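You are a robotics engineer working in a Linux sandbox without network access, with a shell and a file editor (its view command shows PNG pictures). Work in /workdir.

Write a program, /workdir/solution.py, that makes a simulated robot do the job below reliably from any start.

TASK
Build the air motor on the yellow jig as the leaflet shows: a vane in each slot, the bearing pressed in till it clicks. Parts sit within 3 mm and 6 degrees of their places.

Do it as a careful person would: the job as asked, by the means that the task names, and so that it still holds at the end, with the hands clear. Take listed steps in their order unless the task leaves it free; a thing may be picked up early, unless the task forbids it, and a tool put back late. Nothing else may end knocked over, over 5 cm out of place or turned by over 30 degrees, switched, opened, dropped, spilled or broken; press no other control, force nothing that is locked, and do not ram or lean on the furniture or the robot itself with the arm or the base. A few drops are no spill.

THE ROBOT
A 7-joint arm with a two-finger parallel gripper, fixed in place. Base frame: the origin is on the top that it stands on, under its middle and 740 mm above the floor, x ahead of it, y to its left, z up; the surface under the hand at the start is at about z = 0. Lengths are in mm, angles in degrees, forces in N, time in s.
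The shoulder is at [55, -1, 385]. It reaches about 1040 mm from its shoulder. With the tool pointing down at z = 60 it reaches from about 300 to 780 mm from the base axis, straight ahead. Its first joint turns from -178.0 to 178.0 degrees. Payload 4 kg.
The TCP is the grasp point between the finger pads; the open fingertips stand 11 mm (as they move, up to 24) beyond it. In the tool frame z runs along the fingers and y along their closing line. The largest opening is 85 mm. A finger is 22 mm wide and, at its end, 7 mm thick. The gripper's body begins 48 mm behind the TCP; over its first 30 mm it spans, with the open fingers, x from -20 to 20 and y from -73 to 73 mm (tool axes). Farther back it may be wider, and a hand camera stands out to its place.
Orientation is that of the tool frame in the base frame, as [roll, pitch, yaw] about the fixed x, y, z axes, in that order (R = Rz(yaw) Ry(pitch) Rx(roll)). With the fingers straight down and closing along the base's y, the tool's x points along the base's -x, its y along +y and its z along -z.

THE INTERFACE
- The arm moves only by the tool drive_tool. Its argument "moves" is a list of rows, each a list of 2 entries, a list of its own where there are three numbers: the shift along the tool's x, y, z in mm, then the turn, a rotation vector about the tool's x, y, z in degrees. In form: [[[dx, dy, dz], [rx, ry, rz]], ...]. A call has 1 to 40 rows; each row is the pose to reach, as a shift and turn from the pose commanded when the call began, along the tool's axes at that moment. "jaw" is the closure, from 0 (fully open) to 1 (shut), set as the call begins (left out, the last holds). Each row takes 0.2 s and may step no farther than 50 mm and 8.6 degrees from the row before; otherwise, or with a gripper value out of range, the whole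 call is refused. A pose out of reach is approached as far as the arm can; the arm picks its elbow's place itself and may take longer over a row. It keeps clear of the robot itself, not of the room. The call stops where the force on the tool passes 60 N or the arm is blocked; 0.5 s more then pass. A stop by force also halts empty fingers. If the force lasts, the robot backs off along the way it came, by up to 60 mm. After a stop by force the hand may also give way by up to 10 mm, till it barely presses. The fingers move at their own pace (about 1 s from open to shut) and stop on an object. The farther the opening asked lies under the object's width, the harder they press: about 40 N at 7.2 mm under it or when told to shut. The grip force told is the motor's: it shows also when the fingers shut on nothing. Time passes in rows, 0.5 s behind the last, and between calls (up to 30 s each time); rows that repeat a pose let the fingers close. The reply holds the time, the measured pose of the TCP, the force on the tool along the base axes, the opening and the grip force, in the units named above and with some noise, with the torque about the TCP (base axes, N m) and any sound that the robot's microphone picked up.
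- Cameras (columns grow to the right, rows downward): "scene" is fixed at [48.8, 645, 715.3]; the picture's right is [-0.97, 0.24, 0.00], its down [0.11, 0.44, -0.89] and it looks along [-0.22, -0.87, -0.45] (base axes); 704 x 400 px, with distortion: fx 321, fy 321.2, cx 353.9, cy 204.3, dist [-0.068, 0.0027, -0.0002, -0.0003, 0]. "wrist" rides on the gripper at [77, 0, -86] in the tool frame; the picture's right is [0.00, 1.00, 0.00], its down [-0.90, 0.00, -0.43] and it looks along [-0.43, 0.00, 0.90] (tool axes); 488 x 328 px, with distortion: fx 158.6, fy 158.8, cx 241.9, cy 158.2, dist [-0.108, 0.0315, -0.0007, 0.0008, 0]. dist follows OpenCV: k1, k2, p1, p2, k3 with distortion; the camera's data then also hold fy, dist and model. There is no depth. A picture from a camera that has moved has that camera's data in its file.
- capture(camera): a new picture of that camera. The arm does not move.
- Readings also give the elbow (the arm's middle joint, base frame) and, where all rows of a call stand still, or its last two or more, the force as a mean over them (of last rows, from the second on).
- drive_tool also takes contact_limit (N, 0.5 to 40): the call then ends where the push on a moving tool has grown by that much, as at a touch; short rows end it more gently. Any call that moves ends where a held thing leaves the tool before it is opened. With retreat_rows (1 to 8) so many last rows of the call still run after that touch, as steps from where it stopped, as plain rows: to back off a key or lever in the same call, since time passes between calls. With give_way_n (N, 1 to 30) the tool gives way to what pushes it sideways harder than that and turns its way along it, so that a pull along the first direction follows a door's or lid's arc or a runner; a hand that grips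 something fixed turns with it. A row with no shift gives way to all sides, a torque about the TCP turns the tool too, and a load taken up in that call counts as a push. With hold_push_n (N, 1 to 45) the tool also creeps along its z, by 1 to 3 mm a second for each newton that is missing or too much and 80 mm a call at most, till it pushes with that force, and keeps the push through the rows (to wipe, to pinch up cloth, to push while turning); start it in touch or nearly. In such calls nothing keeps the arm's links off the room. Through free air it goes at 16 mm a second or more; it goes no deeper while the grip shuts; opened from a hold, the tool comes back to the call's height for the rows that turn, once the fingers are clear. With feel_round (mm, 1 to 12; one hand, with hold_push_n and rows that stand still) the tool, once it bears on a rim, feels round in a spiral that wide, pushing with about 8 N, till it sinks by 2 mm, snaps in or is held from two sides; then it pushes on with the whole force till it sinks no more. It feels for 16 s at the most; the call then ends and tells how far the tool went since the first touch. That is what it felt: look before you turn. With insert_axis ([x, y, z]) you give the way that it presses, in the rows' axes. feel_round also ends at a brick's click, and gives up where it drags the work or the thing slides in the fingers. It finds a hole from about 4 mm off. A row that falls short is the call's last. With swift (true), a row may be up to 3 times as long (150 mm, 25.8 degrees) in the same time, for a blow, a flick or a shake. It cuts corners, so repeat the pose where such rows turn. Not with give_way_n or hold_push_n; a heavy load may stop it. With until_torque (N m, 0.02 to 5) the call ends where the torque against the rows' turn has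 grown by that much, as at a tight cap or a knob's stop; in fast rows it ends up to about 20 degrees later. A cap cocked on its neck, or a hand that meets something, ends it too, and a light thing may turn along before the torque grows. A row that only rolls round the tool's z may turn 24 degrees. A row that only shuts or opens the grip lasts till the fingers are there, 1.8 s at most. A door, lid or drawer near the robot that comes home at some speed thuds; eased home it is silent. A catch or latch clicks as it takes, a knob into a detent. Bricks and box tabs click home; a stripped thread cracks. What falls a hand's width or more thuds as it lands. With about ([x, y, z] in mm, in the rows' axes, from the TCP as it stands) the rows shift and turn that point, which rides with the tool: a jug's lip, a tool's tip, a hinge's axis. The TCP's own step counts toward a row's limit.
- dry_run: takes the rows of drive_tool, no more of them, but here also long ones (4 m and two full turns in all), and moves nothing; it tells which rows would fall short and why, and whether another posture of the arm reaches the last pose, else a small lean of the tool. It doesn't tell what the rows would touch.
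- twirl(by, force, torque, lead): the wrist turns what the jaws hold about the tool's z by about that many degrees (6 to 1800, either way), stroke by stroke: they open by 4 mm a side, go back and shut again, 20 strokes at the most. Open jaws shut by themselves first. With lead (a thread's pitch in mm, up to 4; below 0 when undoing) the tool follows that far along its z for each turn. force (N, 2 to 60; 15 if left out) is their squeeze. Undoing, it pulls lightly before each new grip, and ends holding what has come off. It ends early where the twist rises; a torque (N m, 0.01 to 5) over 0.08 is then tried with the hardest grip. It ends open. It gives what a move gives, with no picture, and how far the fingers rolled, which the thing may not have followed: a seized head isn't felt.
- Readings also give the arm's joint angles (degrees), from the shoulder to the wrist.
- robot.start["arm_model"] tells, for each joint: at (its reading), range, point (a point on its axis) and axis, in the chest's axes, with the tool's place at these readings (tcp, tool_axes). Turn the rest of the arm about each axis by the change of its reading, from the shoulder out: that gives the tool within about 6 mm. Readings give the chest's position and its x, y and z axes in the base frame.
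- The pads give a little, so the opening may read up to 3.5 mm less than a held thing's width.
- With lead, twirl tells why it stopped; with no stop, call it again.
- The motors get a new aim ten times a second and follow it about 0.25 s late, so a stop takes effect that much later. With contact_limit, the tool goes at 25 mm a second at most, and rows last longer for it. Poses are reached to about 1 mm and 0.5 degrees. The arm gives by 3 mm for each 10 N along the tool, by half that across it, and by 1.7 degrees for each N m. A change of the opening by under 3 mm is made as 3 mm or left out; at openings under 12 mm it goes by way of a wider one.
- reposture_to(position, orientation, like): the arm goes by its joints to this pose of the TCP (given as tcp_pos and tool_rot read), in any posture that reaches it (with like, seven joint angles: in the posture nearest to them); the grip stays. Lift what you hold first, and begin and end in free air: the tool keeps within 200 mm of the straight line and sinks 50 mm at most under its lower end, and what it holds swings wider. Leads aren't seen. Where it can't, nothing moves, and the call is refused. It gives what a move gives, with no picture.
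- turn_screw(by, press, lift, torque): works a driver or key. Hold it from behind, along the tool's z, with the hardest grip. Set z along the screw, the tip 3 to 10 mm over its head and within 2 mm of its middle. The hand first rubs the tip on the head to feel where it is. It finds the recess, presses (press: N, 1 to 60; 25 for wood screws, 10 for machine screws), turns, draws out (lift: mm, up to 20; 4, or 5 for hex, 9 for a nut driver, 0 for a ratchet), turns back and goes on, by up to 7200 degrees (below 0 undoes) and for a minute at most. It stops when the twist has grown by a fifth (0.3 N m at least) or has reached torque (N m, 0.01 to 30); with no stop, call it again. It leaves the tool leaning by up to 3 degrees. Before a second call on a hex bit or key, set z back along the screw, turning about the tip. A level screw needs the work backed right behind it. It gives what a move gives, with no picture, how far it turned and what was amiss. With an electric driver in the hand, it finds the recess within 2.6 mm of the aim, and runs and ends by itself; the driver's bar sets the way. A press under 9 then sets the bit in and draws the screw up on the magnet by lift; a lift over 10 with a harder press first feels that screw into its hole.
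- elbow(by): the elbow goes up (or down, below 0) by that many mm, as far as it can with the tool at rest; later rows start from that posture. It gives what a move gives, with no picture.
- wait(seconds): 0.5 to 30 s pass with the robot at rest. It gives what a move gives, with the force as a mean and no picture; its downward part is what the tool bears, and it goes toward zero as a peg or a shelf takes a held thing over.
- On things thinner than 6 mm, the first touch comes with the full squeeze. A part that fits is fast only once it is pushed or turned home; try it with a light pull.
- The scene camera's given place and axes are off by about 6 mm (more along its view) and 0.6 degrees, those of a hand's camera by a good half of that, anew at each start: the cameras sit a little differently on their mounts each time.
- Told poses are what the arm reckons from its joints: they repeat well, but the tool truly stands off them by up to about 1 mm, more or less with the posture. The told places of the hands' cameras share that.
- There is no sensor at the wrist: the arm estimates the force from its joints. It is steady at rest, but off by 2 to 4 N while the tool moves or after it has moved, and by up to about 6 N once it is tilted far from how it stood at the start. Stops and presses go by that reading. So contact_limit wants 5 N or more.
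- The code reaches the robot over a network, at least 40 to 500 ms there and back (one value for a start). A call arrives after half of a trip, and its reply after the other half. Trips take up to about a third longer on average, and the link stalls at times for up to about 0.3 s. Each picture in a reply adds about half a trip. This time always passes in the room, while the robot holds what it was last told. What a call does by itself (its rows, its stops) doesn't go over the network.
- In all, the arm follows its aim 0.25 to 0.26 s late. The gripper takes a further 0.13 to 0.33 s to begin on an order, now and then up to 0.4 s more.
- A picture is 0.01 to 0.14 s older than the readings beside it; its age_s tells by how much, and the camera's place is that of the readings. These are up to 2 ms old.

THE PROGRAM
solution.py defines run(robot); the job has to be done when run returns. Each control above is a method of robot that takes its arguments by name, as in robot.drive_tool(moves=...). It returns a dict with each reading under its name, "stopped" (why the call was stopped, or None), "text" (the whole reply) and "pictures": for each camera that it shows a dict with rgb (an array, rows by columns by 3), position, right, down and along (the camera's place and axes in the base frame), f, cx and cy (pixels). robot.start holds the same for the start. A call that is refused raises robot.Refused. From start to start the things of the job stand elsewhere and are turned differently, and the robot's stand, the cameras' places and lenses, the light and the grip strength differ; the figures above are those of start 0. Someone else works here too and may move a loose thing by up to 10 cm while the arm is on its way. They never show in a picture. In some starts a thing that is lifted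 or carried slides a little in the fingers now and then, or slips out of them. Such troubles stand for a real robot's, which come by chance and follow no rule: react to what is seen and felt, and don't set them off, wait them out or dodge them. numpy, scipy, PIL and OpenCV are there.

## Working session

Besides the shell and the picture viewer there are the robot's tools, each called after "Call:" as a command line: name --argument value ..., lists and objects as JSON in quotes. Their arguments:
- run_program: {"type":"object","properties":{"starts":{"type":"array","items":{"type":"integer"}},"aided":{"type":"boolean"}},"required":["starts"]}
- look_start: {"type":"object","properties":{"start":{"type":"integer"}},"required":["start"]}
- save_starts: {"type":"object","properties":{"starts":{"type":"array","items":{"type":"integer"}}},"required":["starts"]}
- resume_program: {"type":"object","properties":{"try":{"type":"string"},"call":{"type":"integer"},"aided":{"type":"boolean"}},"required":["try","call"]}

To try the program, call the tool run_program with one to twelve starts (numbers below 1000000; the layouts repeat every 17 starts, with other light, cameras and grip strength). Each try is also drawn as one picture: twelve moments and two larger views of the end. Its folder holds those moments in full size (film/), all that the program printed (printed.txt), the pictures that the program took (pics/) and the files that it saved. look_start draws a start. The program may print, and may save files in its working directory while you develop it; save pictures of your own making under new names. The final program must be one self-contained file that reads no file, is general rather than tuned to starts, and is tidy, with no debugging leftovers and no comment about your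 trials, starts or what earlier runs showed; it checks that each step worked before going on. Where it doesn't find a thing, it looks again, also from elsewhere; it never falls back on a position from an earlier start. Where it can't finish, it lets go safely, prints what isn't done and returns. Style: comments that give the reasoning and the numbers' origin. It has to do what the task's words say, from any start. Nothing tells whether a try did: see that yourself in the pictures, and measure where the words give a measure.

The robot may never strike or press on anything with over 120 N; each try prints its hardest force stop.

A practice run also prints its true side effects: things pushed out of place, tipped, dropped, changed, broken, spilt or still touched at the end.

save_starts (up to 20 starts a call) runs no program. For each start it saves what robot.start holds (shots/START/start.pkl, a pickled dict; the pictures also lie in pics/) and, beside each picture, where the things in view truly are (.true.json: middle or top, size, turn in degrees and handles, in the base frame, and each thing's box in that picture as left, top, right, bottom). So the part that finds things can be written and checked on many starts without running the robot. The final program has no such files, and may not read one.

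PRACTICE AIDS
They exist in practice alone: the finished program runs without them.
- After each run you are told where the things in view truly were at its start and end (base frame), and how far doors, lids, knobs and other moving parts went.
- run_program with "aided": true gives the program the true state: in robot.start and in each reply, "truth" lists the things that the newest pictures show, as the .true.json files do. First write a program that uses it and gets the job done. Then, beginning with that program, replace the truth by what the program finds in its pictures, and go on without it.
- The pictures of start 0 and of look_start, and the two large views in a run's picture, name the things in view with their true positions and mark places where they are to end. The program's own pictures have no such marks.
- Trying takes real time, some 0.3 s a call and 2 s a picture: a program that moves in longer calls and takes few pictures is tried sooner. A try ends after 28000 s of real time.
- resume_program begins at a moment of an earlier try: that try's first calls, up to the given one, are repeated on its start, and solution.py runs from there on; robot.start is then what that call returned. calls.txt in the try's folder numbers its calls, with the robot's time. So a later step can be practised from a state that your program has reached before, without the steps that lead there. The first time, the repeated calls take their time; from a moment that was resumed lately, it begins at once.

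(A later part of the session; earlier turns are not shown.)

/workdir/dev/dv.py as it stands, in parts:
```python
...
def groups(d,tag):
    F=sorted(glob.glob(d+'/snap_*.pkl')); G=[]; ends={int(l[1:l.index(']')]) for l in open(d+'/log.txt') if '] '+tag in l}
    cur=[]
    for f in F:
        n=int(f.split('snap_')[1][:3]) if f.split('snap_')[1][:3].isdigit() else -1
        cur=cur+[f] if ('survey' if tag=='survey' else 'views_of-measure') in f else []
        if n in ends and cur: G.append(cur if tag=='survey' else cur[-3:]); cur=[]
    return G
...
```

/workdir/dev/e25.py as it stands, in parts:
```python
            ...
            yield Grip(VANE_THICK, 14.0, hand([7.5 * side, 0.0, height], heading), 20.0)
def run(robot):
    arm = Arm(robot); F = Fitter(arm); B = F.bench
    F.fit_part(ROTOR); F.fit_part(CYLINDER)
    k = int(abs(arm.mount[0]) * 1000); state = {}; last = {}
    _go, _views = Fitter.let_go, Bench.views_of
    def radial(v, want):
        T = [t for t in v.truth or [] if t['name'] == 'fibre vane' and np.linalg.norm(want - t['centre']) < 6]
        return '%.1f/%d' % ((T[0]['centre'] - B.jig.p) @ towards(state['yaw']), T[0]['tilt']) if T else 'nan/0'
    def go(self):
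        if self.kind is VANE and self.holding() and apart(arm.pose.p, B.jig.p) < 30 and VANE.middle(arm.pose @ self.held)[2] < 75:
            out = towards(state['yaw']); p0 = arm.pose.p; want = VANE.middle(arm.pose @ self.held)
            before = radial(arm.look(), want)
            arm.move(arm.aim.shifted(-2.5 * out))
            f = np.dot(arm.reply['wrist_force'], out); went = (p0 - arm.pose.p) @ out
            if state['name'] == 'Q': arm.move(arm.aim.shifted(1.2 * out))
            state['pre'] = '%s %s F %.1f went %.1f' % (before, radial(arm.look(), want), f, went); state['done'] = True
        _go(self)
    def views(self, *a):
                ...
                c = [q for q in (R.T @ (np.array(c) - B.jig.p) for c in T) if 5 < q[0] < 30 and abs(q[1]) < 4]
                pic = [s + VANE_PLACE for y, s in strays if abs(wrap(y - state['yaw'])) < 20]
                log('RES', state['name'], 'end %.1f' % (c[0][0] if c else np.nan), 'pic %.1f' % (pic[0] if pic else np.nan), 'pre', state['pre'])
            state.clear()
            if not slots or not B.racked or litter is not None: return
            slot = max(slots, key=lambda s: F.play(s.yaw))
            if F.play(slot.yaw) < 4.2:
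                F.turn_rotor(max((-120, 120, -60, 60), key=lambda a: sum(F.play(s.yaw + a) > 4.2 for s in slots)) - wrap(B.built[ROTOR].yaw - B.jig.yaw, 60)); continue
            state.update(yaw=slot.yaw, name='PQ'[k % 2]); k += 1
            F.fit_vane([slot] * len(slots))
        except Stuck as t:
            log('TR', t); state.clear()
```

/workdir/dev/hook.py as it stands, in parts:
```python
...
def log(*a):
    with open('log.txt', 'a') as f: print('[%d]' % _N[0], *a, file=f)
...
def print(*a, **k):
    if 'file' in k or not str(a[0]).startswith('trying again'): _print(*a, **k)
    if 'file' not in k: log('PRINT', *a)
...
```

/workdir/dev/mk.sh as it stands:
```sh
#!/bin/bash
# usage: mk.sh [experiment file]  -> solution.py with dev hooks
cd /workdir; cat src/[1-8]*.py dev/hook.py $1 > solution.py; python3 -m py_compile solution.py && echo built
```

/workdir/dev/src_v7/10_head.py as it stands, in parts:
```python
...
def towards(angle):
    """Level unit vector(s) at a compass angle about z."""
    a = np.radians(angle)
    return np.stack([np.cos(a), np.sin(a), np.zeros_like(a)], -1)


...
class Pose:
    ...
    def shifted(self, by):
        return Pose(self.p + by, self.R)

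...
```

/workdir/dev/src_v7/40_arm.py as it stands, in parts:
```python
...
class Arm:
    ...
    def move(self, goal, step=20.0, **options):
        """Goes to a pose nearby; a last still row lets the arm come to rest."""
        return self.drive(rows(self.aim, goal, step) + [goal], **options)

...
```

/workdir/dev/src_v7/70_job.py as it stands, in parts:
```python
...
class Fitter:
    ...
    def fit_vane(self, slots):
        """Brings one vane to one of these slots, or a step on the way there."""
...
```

Call:
run_program --starts '[106,107,108,110,111,112,113,114,115,87,82,88]' --aided true

```text
start 106: the program ran to its end; ended at 540 s after 227 calls; force stops 0; side effects: none; picture: runs/062_start106/film.png
truly, at the start (base frame, mm): slotted rotor middle [403.0, -97.0, 38.0], turned 35.0 degrees; motor cylinder middle [353.0, -239.0, 19.0], turned -158.0 degrees; fibre vane middle [497.0, -273.0, 25.0], turned 22.0 degrees; fibre vane middle [510.0, -307.0, 25.0], turned 22.0 degrees; fibre vane middle [524.0, -340.0, 25.0], turned 22.0 degrees; fibre vane middle [537.0, -374.0, 25.0], turned 22.0 degrees; fibre vane middle [550.0, -407.0, 25.0], turned 22.0 degrees; fibre vane middle [564.0, -441.0, 25.0], turned 22.0 degrees; end plate middle [476.0, 65.0, 8.0], turned -46.0 degrees; rotor bearing middle [502.0, -458.0, 4.0], turned -45.0 degrees; rotor block middle [389.0, 36.0, 15.0], turned -45.0 degrees; leaflet middle [703.0, 102.0, 133.0], turned -44.0 degrees
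truly, at the end (base frame, mm): slotted rotor middle [488.0, -149.0, 58.0], turned -164.0 degrees; motor cylinder middle [488.0, -148.0, 61.0], turned -44.0 degrees; fibre vane middle [474.0, -152.0, 61.0], turned 17.0 degrees; fibre vane middle [476.0, -137.0, 61.0], turned 138.0 degrees; fibre vane middle [499.0, -159.0, 61.0], turned -42.0 degrees; fibre vane middle [485.0, -162.0, 61.0], turned -102.0 degrees; fibre vane middle [500.0, -145.0, 61.0], turned 16.0 degrees; end plate middle [476.0, 65.0, 8.0], turned -46.0 degrees; rotor bearing middle [502.0, -458.0, 4.0], turned -45.0 degrees; rotor block middle [389.0, 36.0, 15.0], turned -45.0 degrees; vane rack middle [530.0, -357.0, 10.0], turned -68.0 degrees; leaflet middle [703.0, 102.0, 133.0], turned -44.0 degrees

start 107: the program ran to its end; ended at 553 s after 254 calls; force stops 0; side effects: none; picture: runs/062_start107/film.png
truly, at the start (base frame, mm): slotted rotor middle [326.0, -293.0, 38.0], turned 115.0 degrees; motor cylinder middle [469.0, -137.0, 19.0], turned 68.0 degrees; fibre vane middle [523.0, -403.0, 25.0], turned 70.0 degrees; fibre vane middle [557.0, -415.0, 25.0], turned 70.0 degrees; fibre vane middle [590.0, -428.0, 25.0], turned 70.0 degrees; fibre vane middle [624.0, -440.0, 25.0], turned 70.0 degrees; fibre vane middle [658.0, -453.0, 25.0], turned 70.0 degrees; fibre vane middle [692.0, -465.0, 25.0], turned 70.0 degrees; end plate middle [360.0, -382.0, 8.0], turned 68.0 degrees; rotor bearing middle [638.0, -315.0, 4.0], turned 116.0 degrees
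truly, at the end (base frame, mm): slotted rotor middle [452.0, -254.0, 58.0], turned -44.0 degrees; motor cylinder middle [452.0, -254.0, 61.0], turned -43.0 degrees; fibre vane middle [441.0, -243.0, 61.0], turned -41.0 degrees; fibre vane middle [439.0, -258.0, 61.0], turned -163.0 degrees; fibre vane middle [463.0, -265.0, 61.0], turned -42.0 degrees; fibre vane middle [449.0, -268.0, 61.0], turned 78.0 degrees; fibre vane middle [468.0, -250.0, 61.0], turned -164.0 degrees; fibre vane middle [625.0, -440.0, 25.0], turned 70.0 degrees; end plate middle [360.0, -382.0, 8.0], turned 68.0 degrees; rotor bearing middle [638.0, -315.0, 4.0], turned 116.0 degrees; rotor block middle [354.0, -71.0, 15.0], turned -45.0 degrees; vane rack middle [607.0, -434.0, 10.0], turned -20.0 degrees; leaflet middle [730.0, -142.0, 133.0], turned -49.0 degrees

start 108: the program ran to its end; ended at 490 s after 221 calls; force stops 0; side effects: none; picture: runs/062_start108/film.png
truly, at the start (base frame, mm): slotted rotor middle [538.0, -81.0, 38.0], turned -15.0 degrees; motor cylinder middle [522.0, 16.0, 19.0], turned -157.0 degrees; fibre vane middle [449.0, -213.0, 25.0], turned 59.0 degrees; fibre vane middle [480.0, -232.0, 25.0], turned 59.0 degrees; fibre vane middle [541.0, -269.0, 25.0], turned 59.0 degrees; fibre vane middle [572.0, -288.0, 25.0], turned 59.0 degrees; end plate middle [344.0, -130.0, 8.0], turned 80.0 degrees; rotor bearing middle [561.0, -157.0, 4.0], turned -95.0 degrees; vane rack middle [526.0, -260.0, 10.0], turned -31.0 degrees
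truly, at the end (base frame, mm): slotted rotor middle [417.0, -78.0, 58.0], turned 137.0 degrees; motor cylinder middle [417.0, -77.0, 61.0], turned -44.0 degrees; fibre vane middle [406.0, -67.0, 61.0], turned 138.0 degrees; fibre vane middle [404.0, -82.0, 61.0], turned -162.0 degrees; fibre vane middle [428.0, -88.0, 61.0], turned -43.0 degrees; fibre vane middle [429.0, -74.0, 61.0], turned 17.0 degrees; fibre vane middle [421.0, -60.0, 61.0], turned 81.0 degrees; end plate middle [344.0, -130.0, 8.0], turned 80.0 degrees; rotor bearing middle [561.0, -157.0, 4.0], turned -95.0 degrees; rotor block middle [318.0, 106.0, 15.0], turned -45.0 degrees; vane rack middle [526.0, -260.0, 10.0], turned -31.0 degrees; leaflet middle [578.0, 202.0, 133.0], turned -39.0 degrees

start 110: the program ran to its end; ended at 669 s after 290 calls; force stops 0; side effects: none; picture: runs/062_start110/film.png
truly, at the start (base frame, mm): slotted rotor middle [260.0, -130.0, 38.0], turned 61.0 degrees; motor cylinder middle [144.0, -153.0, 19.0], turned 80.0 degrees; fibre vane middle [449.0, -288.0, 25.0], turned 45.0 degrees; fibre vane middle [475.0, -313.0, 25.0], turned 45.0 degrees; fibre vane middle [500.0, -339.0, 25.0], turned 45.0 degrees; fibre vane middle [526.0, -364.0, 25.0], turned 45.0 degrees; fibre vane middle [551.0, -390.0, 25.0], turned 45.0 degrees; fibre vane middle [577.0, -415.0, 25.0], turned 45.0 degrees; end plate middle [437.0, -84.0, 8.0], turned -155.0 degrees; rotor bearing middle [302.0, -264.0, 4.0], turned 64.0 degrees; leaflet middle [526.0, 88.0, 133.0], turned -40.0 degrees; rotor block middle [283.0, 0.0, 15.0], turned -45.0 degrees
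truly, at the end (base frame, mm): slotted rotor middle [382.0, -184.0, 58.0], turned -105.0 degrees; motor cylinder middle [381.0, -184.0, 61.0], turned -44.0 degrees; fibre vane middle [371.0, -173.0, 61.0], turned 138.0 degrees; fibre vane middle [392.0, -195.0, 61.0], turned 137.0 degrees; fibre vane middle [386.0, -168.0, 61.0], turned -104.0 degrees; fibre vane middle [399.0, -180.0, 61.0], turned 12.0 degrees; end plate middle [437.0, -84.0, 8.0], turned -155.0 degrees; rotor bearing middle [302.0, -264.0, 4.0], turned 64.0 degrees; rotor block middle [283.0, 0.0, 15.0], turned -45.0 degrees; vane rack middle [513.0, -351.0, 10.0], turned -45.0 degrees; leaflet middle [526.0, 88.0, 133.0], turned -40.0 degrees

start 111: the program ran to its end; ended at 649 s after 267 calls; force stops 0; side effects: none; picture: runs/062_start111/film.png
truly, at the start (base frame, mm): slotted rotor middle [591.0, -278.0, 18.0], turned -124.0 degrees; motor cylinder middle [362.0, -192.0, 19.0], turned 38.0 degrees; fibre vane middle [508.0, -423.0, 25.0], turned 78.0 degrees; fibre vane middle [543.0, -430.0, 25.0], turned 78.0 degrees; fibre vane middle [578.0, -437.0, 25.0], turned 78.0 degrees; fibre vane middle [613.0, -445.0, 25.0], turned 78.0 degrees; fibre vane middle [649.0, -452.0, 25.0], turned 78.0 degrees; fibre vane middle [684.0, -460.0, 25.0], turned 78.0 degrees; end plate middle [504.0, -117.0, 8.0], turned 16.0 degrees; rotor bearing middle [695.0, -311.0, 4.0], turned 74.0 degrees; leaflet middle [742.0, -25.0, 133.0], turned -40.0 degrees; rotor block middle [389.0, -35.0, 15.0], turned -45.0 degrees
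truly, at the end (base frame, mm): slotted rotor middle [488.0, -219.0, 58.0], turned 133.0 degrees; motor cylinder middle [488.0, -219.0, 61.0], turned -45.0 degrees; fibre vane middle [477.0, -208.0, 61.0], turned -44.0 degrees; fibre vane middle [474.0, -222.0, 61.0], turned -165.0 degrees; fibre vane middle [499.0, -231.0, 61.0], turned -43.0 degrees; fibre vane middle [494.0, -202.0, 61.0], turned 73.0 degrees; fibre vane middle [614.0, -445.0, 25.0], turned 78.0 degrees; end plate middle [504.0, -117.0, 8.0], turned 16.0 degrees; rotor bearing middle [695.0, -311.0, 4.0], turned 74.0 degrees; rotor block middle [389.0, -35.0, 15.0], turned -45.0 degrees; vane rack middle [596.0, -441.0, 10.0], turned -12.0 degrees; leaflet middle [742.0, -25.0, 133.0], turned -40.0 degrees

start 112: the program ran to its end; ended at 494 s after 229 calls; force stops 0; side effects: none; picture: runs/062_start112/film.png
truly, at the start (base frame, mm): slotted rotor middle [335.0, -148.0, 38.0], turned 55.0 degrees; motor cylinder middle [436.0, -39.0, 19.0], turned -163.0 degrees; fibre vane middle [350.0, -279.0, 25.0], turned 73.0 degrees; fibre vane middle [488.0, -321.0, 25.0], turned 73.0 degrees; fibre vane middle [522.0, -331.0, 25.0], turned 73.0 degrees; end plate middle [563.0, -155.0, 8.0], turned 38.0 degrees; rotor bearing middle [668.0, -355.0, 4.0], turned -27.0 degrees; vane rack middle [436.0, -305.0, 10.0], turned -17.0 degrees
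truly, at the end (base frame, mm): slotted rotor middle [417.0, -149.0, 58.0], turned -104.0 degrees; motor cylinder middle [417.0, -149.0, 61.0], turned -45.0 degrees; fibre vane middle [406.0, -138.0, 61.0], turned -41.0 degrees; fibre vane middle [404.0, -152.0, 61.0], turned -162.0 degrees; fibre vane middle [413.0, -162.0, 61.0], turned 79.0 degrees; fibre vane middle [429.0, -160.0, 61.0], turned -41.0 degrees; fibre vane middle [434.0, -144.0, 61.0], turned -163.0 degrees; end plate middle [563.0, -155.0, 8.0], turned 38.0 degrees; rotor bearing middle [668.0, -355.0, 4.0], turned -27.0 degrees; vane rack middle [436.0, -305.0, 10.0], turned -17.0 degrees; rotor block middle [318.0, 35.0, 15.0], turned -45.0 degrees; leaflet middle [705.0, 39.0, 133.0], turned -43.0 degrees

start 113: the program ran to its end; ended at 467 s after 223 calls; force stops 0; side effects: none; picture: runs/062_start113/film.png
truly, at the start (base frame, mm): slotted rotor middle [451.0, 175.0, 38.0], turned 68.0 degrees; motor cylinder middle [291.0, -107.0, 19.0], turned -58.0 degrees; fibre vane middle [590.0, -10.0, 25.0], turned 90.0 degrees; fibre vane middle [626.0, -10.0, 25.0], turned 90.0 degrees; fibre vane middle [662.0, -10.0, 25.0], turned 90.0 degrees; fibre vane middle [698.0, -10.0, 25.0], turned 90.0 degrees; fibre vane middle [734.0, -10.0, 25.0], turned 90.0 degrees; end plate middle [792.0, 176.0, 8.0], turned -160.0 degrees; rotor bearing middle [668.0, -120.0, 4.0], turned 109.0 degrees; leaflet middle [501.0, 369.0, 133.0], turned 4.0 degrees; rotor block middle [250.0, 100.0, 15.0], turned 0.0 degrees; vane rack middle [680.0, -10.0, 10.0], turned 0.0 degrees
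truly, at the end (base frame, mm): slotted rotor middle [450.0, 40.0, 58.0], turned -119.0 degrees; motor cylinder middle [450.0, 40.0, 61.0], turned -1.0 degrees; fibre vane middle [435.0, 40.0, 61.0], turned 2.0 degrees; fibre vane middle [466.0, 40.0, 61.0], turned 4.0 degrees; fibre vane middle [444.0, 50.0, 61.0], turned 119.0 degrees; fibre vane middle [459.0, 56.0, 61.0], turned -123.0 degrees; end plate middle [792.0, 176.0, 8.0], turned -160.0 degrees; rotor bearing middle [668.0, -120.0, 4.0], turned 109.0 degrees; rotor block middle [250.0, 100.0, 15.0], turned 0.0 degrees; vane rack middle [679.0, -10.0, 10.0], turned 0.0 degrees; leaflet middle [501.0, 369.0, 133.0], turned 4.0 degrees

start 114: the program ran to its end; ended at 535 s after 252 calls; force stops 0; side effects: none; picture: runs/062_start114/film.png
truly, at the start (base frame, mm): slotted rotor middle [597.0, -254.0, 38.0], turned 72.0 degrees; motor cylinder middle [273.0, -223.0, 19.0], turned -160.0 degrees; fibre vane middle [511.0, -388.0, 25.0], turned 55.0 degrees; fibre vane middle [541.0, -408.0, 25.0], turned 55.0 degrees; fibre vane middle [570.0, -429.0, 25.0], turned 55.0 degrees; fibre vane middle [600.0, -449.0, 25.0], turned 55.0 degrees; fibre vane middle [630.0, -470.0, 25.0], turned 55.0 degrees; fibre vane middle [659.0, -490.0, 25.0], turned 55.0 degrees; end plate middle [484.0, -317.0, 8.0], turned -133.0 degrees; rotor bearing middle [413.0, -400.0, 4.0], turned -133.0 degrees; rotor block middle [318.0, -35.0, 15.0], turned -45.0 degrees; vane rack middle [585.0, -439.0, 10.0], turned -35.0 degrees
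truly, at the end (base frame, mm): slotted rotor middle [417.0, -219.0, 58.0], turned -107.0 degrees; motor cylinder middle [417.0, -219.0, 61.0], turned -46.0 degrees; fibre vane middle [404.0, -222.0, 61.0], turned -167.0 degrees; fibre vane middle [407.0, -208.0, 61.0], turned -45.0 degrees; fibre vane middle [428.0, -231.0, 61.0], turned -44.0 degrees; fibre vane middle [421.0, -206.0, 61.0], turned 72.0 degrees; fibre vane middle [601.0, -449.0, 25.0], turned 56.0 degrees; end plate middle [484.0, -317.0, 8.0], turned -133.0 degrees; rotor bearing middle [413.0, -400.0, 4.0], turned -133.0 degrees; rotor block middle [318.0, -35.0, 15.0], turned -45.0 degrees; leaflet middle [629.0, -4.0, 133.0], turned -48.0 degrees; vane rack middle [586.0, -439.0, 10.0], turned -35.0 degrees

start 115: the program ran to its end; ended at 781 s after 278 calls; force stops 0; side effects: none; picture: runs/062_start115/film.png
truly, at the start (base frame, mm): slotted rotor middle [294.0, 76.0, 38.0], turned -33.0 degrees; motor cylinder middle [303.0, -163.0, 19.0], turned -140.0 degrees; end plate middle [512.0, -488.0, 8.0], turned -67.0 degrees; rotor bearing middle [778.0, -220.0, 4.0], turned 103.0 degrees; vane rack middle [572.0, -277.0, 10.0], turned -21.0 degrees
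truly, at the end (base frame, mm): slotted rotor middle [488.0, -149.0, 58.0], turned 74.0 degrees; motor cylinder middle [488.0, -148.0, 61.0], turned -43.0 degrees; fibre vane middle [477.0, -137.0, 61.0], turned -45.0 degrees; fibre vane middle [474.0, -152.0, 61.0], turned -166.0 degrees; fibre vane middle [484.0, -161.0, 61.0], turned 75.0 degrees; fibre vane middle [498.0, -160.0, 61.0], turned -44.0 degrees; fibre vane middle [504.0, -144.0, 61.0], turned -160.0 degrees; end plate middle [512.0, -488.0, 8.0], turned -67.0 degrees; rotor bearing middle [778.0, -220.0, 4.0], turned 103.0 degrees; vane rack middle [571.0, -276.0, 10.0], turned -21.0 degrees; rotor block middle [389.0, 35.0, 15.0], turned -45.0 degrees; leaflet middle [681.0, 70.0, 133.0], turned -31.0 degrees

start 87: the program ran to its end; ended at 473 s after 221 calls; force stops 0; side effects: none; picture: runs/062_start87/film.png
truly, at the start (base frame, mm): slotted rotor middle [335.0, -153.0, 46.0], turned 58.0 degrees; motor cylinder middle [251.0, -202.0, 19.0], turned 54.0 degrees; fibre vane middle [519.0, -232.0, 25.0], turned 46.0 degrees; fibre vane middle [545.0, -257.0, 25.0], turned 46.0 degrees; fibre vane middle [571.0, -282.0, 25.0], turned 46.0 degrees; fibre vane middle [597.0, -307.0, 25.0], turned 46.0 degrees; fibre vane middle [623.0, -332.0, 25.0], turned 46.0 degrees; fibre vane middle [649.0, -357.0, 25.0], turned 46.0 degrees; end plate middle [366.0, -316.0, 8.0], turned 174.0 degrees; rotor bearing middle [533.0, -64.0, 4.0], turned -140.0 degrees; leaflet middle [538.0, 120.0, 133.0], turned -43.0 degrees; vane rack middle [584.0, -295.0, 10.0], turned -44.0 degrees; rotor block middle [283.0, 0.0, 15.0], turned -45.0 degrees
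truly, at the end (base frame, mm): slotted rotor middle [382.0, -184.0, 58.0], turned -106.0 degrees; motor cylinder middle [382.0, -184.0, 61.0], turned -45.0 degrees; fibre vane middle [371.0, -173.0, 61.0], turned 136.0 degrees; fibre vane middle [368.0, -187.0, 61.0], turned 15.0 degrees; fibre vane middle [393.0, -195.0, 61.0], turned 137.0 degrees; fibre vane middle [378.0, -198.0, 61.0], turned -104.0 degrees; fibre vane middle [399.0, -180.0, 61.0], turned 11.0 degrees; end plate middle [366.0, -316.0, 8.0], turned 174.0 degrees; rotor bearing middle [533.0, -64.0, 4.0], turned -140.0 degrees; rotor block middle [283.0, 0.0, 15.0], turned -45.0 degrees; vane rack middle [584.0, -294.0, 10.0], turned -44.0 degrees; leaflet middle [538.0, 120.0, 133.0], turned -43.0 degrees

start 82: the program ran to its end; ended at 528 s after 236 calls; force stops 0; side effects: none; picture: runs/062_start82/film.png
truly, at the start (base frame, mm): slotted rotor middle [571.0, -203.0, 38.0], turned -47.0 degrees; motor cylinder middle [478.0, -27.0, 19.0], turned 165.0 degrees; fibre vane middle [413.0, -406.0, 25.0], turned 19.0 degrees; fibre vane middle [425.0, -440.0, 25.0], turned 19.0 degrees; fibre vane middle [437.0, -474.0, 25.0], turned 19.0 degrees; end plate middle [725.0, -509.0, 8.0], turned 166.0 degrees; rotor bearing middle [679.0, -372.0, 4.0], turned 90.0 degrees; vane rack middle [407.0, -389.0, 10.0], turned -71.0 degrees; rotor block middle [354.0, 0.0, 15.0], turned -45.0 degrees
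truly, at the end (base frame, mm): slotted rotor middle [452.0, -184.0, 58.0], turned 131.0 degrees; motor cylinder middle [453.0, -184.0, 61.0], turned -47.0 degrees; fibre vane middle [439.0, -186.0, 61.0], turned 12.0 degrees; fibre vane middle [443.0, -172.0, 61.0], turned 133.0 degrees; fibre vane middle [448.0, -197.0, 61.0], turned -107.0 degrees; fibre vane middle [461.0, -194.0, 61.0], turned 132.0 degrees; fibre vane middle [471.0, -181.0, 61.0], turned 9.0 degrees; end plate middle [725.0, -509.0, 8.0], turned 166.0 degrees; rotor bearing middle [679.0, -372.0, 4.0], turned 90.0 degrees; rotor block middle [354.0, 0.0, 15.0], turned -45.0 degrees; vane rack middle [407.0, -390.0, 10.0], turned -71.0 degrees; leaflet middle [649.0, 75.0, 133.0], turned -39.0 degrees

start 88: the program ran to its end; ended at 784 s after 317 calls; force stops 0; side effects: none; picture: runs/062_start88/film.png
truly, at the start (base frame, mm): slotted rotor middle [104.0, -249.0, 38.0], turned 101.0 degrees; motor cylinder middle [16.0, -390.0, 19.0], turned 179.0 degrees; fibre vane middle [216.0, -632.0, 25.0], turned -9.0 degrees; fibre vane middle [210.0, -667.0, 25.0], turned -9.0 degrees; fibre vane middle [204.0, -703.0, 25.0], turned -9.0 degrees; fibre vane middle [199.0, -738.0, 25.0], turned -9.0 degrees; end plate middle [288.0, -408.0, 8.0], turned -165.0 degrees; rotor bearing middle [102.0, -344.0, 4.0], turned 78.0 degrees; leaflet middle [484.0, -461.0, 133.0], turned -91.0 degrees; rotor block middle [200.0, -250.0, 15.0], turned -90.0 degrees
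truly, at the end (base frame, mm): slotted rotor middle [140.0, -450.0, 58.0], turned -90.0 degrees; motor cylinder middle [140.0, -450.0, 61.0], turned -88.0 degrees; fibre vane middle [128.0, -443.0, 61.0], turned -29.0 degrees; fibre vane middle [140.0, -435.0, 61.0], turned 91.0 degrees; fibre vane middle [140.0, -465.0, 61.0], turned 92.0 degrees; fibre vane middle [151.0, -456.0, 61.0], turned 150.0 degrees; fibre vane middle [204.0, -703.0, 25.0], turned -9.0 degrees; end plate middle [288.0, -408.0, 8.0], turned -165.0 degrees; rotor bearing middle [102.0, -344.0, 4.0], turned 78.0 degrees; rotor block middle [200.0, -250.0, 15.0], turned -90.0 degrees; vane rack middle [201.0, -721.0, 10.0], turned -99.0 degrees; leaflet middle [484.0, -461.0, 133.0], turned -91.0 degrees
```

```bash
cd /workdir && r=$(ls runs | tail -1 | cut -c1-3); echo $r; grep -h '] RES ' runs/${r}_*/log.txt | sed 's/^[^ ]* RES //' | sort | paste - - | cut -c1-150; grep -h '] TR' runs/${r}_*/log.txt | cut -c1-100
```

```text
062
P end 11.9 pic 12.7 pre 13.1/0 12.2/0 F 1.5 went 0.5	P end 11.9 pic 13.4 pre 12.9/0 11.9/0 F 4.1 went 1.2
P end 12.4 pic 12.9 pre 12.9/0 11.5/1 F 3.3 went 0.9	P end 13.3 pic 12.9 pre 13.0/0 12.3/0 F 3.1 went 0.2
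P end 13.5 pic 14.2 pre 13.5/0 12.5/0 F 2.6 went 1.3	P end 13.6 pic 14.4 pre nan/0 nan/0 F 5.4 went 0.3
P end 13.9 pic 14.2 pre 12.1/1 12.1/1 F 4.4 went 0.7	P end 15.1 pic 16.2 pre 12.7/0 11.7/0 F 3.2 went 0.9
P end 15.7 pic 15.7 pre nan/0 nan/0 F 3.2 went 0.6	P end 15.9 pic 15.4 pre 12.7/0 11.7/0 F 2.2 went 0.8
P end 16.4 pic 15.4 pre 12.3/1 12.3/1 F 4.4 went 0.4	P end 16.6 pic 16.7 pre 12.5/0 12.3/0 F 1.2 went 0.4
P end 16.7 pic 16.9 pre 13.1/1 11.7/1 F 3.7 went 1.7	P end 17.0 pic 16.9 pre 12.1/0 12.1/1 F 3.5 went 0.5
P end 17.6 pic 17.4 pre 13.5/0 12.6/1 F 4.1 went 1.3	P end 17.7 pic 17.7 pre 12.6/0 11.6/1 F 3.4 went 0.5
P end 17.7 pic 17.7 pre 13.6/0 12.4/0 F 2.3 went 1.4	P end 17.7 pic 18.4 pre nan/0 nan/0 F 7.3 went 0.9
P end 17.8 pic 17.7 pre 12.7/0 11.7/0 F 3.2 went 1.3	P end 17.8 pic 17.9 pre 12.7/1 11.7/1 F 2.5 went 0.5
P end 17.9 pic 17.7 pre 12.8/0 12.6/0 F 3.2 went 1.1	P end 18.0 pic 17.7 pre 12.0/0 11.7/0 F 4.9 went 0.8
P end 18.1 pic 17.9 pre 12.7/1 11.7/1 F 3.6 went 0.6	P end 18.2 pic 16.9 pre 12.9/0 12.9/0 F 3.0 went 0.5
P end 18.3 pic 17.9 pre 12.9/0 12.0/1 F 4.5 went 0.5	P end 18.4 pic 18.2 pre 12.4/0 12.1/0 F 3.6 went 0.6
P end 18.5 pic 18.2 pre 12.1/0 12.1/0 F 4.1 went 0.6	P end 18.5 pic 18.4 pre 12.6/0 11.8/1 F 2.8 went 0.6
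P end 18.6 pic 18.2 pre 13.5/1 12.5/1 F 2.9 went 1.2	P end 18.7 pic 17.9 pre 13.6/1 12.6/1 F 3.0 went 1.1
P end 18.8 pic 17.7 pre 13.5/0 11.6/0 F 2.3 went 1.3	P end 18.9 pic 17.4 pre 12.6/0 12.6/0 F 1.3 went 0.7
P end 19.0 pic 17.9 pre 12.7/0 12.7/1 F 3.6 went 0.9	P end 19.0 pic 18.2 pre 13.1/0 11.8/0 F 2.3 went 0.5
Q end 12.0 pic 12.7 pre 12.9/0 12.0/0 F 1.4 went 1.1	Q end 12.1 pic 12.2 pre 13.0/0 12.1/0 F 2.1 went 1.2
Q end 12.1 pic 12.9 pre 12.1/0 11.2/0 F 3.5 went 1.0	Q end 12.4 pic 12.2 pre 12.4/0 11.5/0 F 3.6 went 1.2
Q end 12.5 pic 13.2 pre 12.8/0 11.5/0 F 2.4 went 1.0	Q end 12.5 pic 13.2 pre 13.4/1 nan/0 F 2.8 went 1.6
Q end 12.6 pic 12.4 pre 12.6/0 12.6/0 F 3.4 went 0.7	Q end 12.6 pic 13.7 pre 11.7/1 11.7/1 F 3.4 went 1.1
Q end 12.9 pic 14.2 pre 12.6/0 11.7/0 F 4.6 went 1.2	Q end 13.1 pic 13.2 pre 14.0/1 13.1/0 F 1.2 went 0.8
Q end 13.3 pic 12.7 pre 13.1/0 12.1/1 F 3.0 went 1.2	Q end 13.7 pic 13.7 pre 12.8/0 11.8/0 F 3.4 went 1.0
Q end 15.1 pic 14.9 pre nan/0 nan/0 F 4.4 went 0.4	Q end 15.1 pic 15.4 pre 12.9/0 12.0/0 F 3.1 went 1.3
Q end 15.7 pic 15.9 pre nan/0 nan/0 F 3.2 went 0.5	Q end 16.0 pic 15.2 pre 12.4/0 12.4/0 F 4.1 went 0.6
Q end 16.2 pic 16.2 pre 12.1/0 12.1/0 F 2.5 went 0.5	Q end 16.2 pic 16.7 pre 12.1/0 12.1/0 F 3.6 went 0.9
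Q end 16.9 pic 16.9 pre 12.8/0 11.8/1 F 3.0 went 0.9	Q end 17.1 pic 17.7 pre 13.0/0 12.0/0 F 2.7 went 1.3
Q end 17.1 pic 17.7 pre 13.0/0 12.0/0 F 2.7 went 1.4	Q end 17.7 pic 17.7 pre 12.3/0 12.3/0 F 2.7 went 1.2
Q end 17.9 pic 17.7 pre 12.5/0 12.5/0 F 2.8 went 0.8	Q end 18.0 pic 16.4 pre 13.8/0 12.9/0 F 2.4 went 1.5
Q end 18.0 pic 18.4 pre 12.9/1 11.9/1 F 4.7 went 0.9	Q end 18.3 pic 16.9 pre 13.9/0 13.0/1 F 1.4 went 0.9
Q end 18.3 pic 17.4 pre 13.3/1 12.3/1 F 3.5 went 0.6	Q end 18.5 pic 17.4 pre 13.1/1 11.9/1 F 3.3 went 0.5
Q end 18.6 pic 17.7 pre 12.2/0 12.2/0 F 2.1 went 0.5	Q end 18.6 pic 17.7 pre 12.3/0 12.3/0 F 0.9 went 0.4
Q end 18.6 pic 17.7 pre 12.3/1 12.3/1 F 1.3 went 0.6	Q end 18.8 pic 17.7 pre 12.5/0 11.6/0 F 1.4 went 0.3
Q end 19.1 pic 17.7 pre 13.1/0 12.8/0 F 2.8 went 0.8	
[50] TR stopped in row 16: the held thing left the tool; the commanded pose is now the measured one
[77] TR stopped in row 5: the held thing left the tool; the commanded pose is now the measured one
```

```bash
cd /workdir && python3 - <<'E'
s=open('dev/e25.py').read()
a=s.index("            arm.move(arm.aim.shifted(-2.5"); b=s.index("        _go(self)")
s=s[:a]+"            state['pre'] = before; state['done'] = True\n"+s[b:]
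s=s.replace("'PQ'[k % 2]","'RS'[k % 2]").replace("F.fit_vane([slot] * len(slots))","F.fit_vane([slot.shifted({'R': 0.8, 'S': 1.5}[state['name']] * towards(slot.yaw))] * len(slots))")
s=s[s.index("def run("):]
open('dev/e26.py','w').write(s)
E
bash dev/mk.sh dev/e26.py
cat > dev/t73.py <<'E'
import glob,re,sys,numpy as np
R=[]
for f in sorted(glob.glob('runs/%s_*/log.txt'%sys.argv[1])):
    for l in open(f):
        m=re.search(r'RES (\S+) end (\S+) pic (\S+) pre ([^/]+)',l)
        if m: R.append((m[1],*map(float,m.groups()[1:])))
for k in sorted({r[0] for r in R}):
    X=np.array([r[1:] for r in R if r[0]==k]); e=np.where(np.isfinite(X[:,0]),X[:,0],X[:,1])
    print(k,len(X),'pre %.2f+-%.2f'%(np.nanmean(X[:,2]),np.nanstd(X[:,2])),'end %.2f+-%.2f'%(np.nanmean(e),np.nanstd(e)),np.sort(e).round(1).tolist())
    print('   big:',[(a,b) for a,b in zip(X[:,2].tolist(),e.tolist()) if b>15])
E
```

```text
built
```

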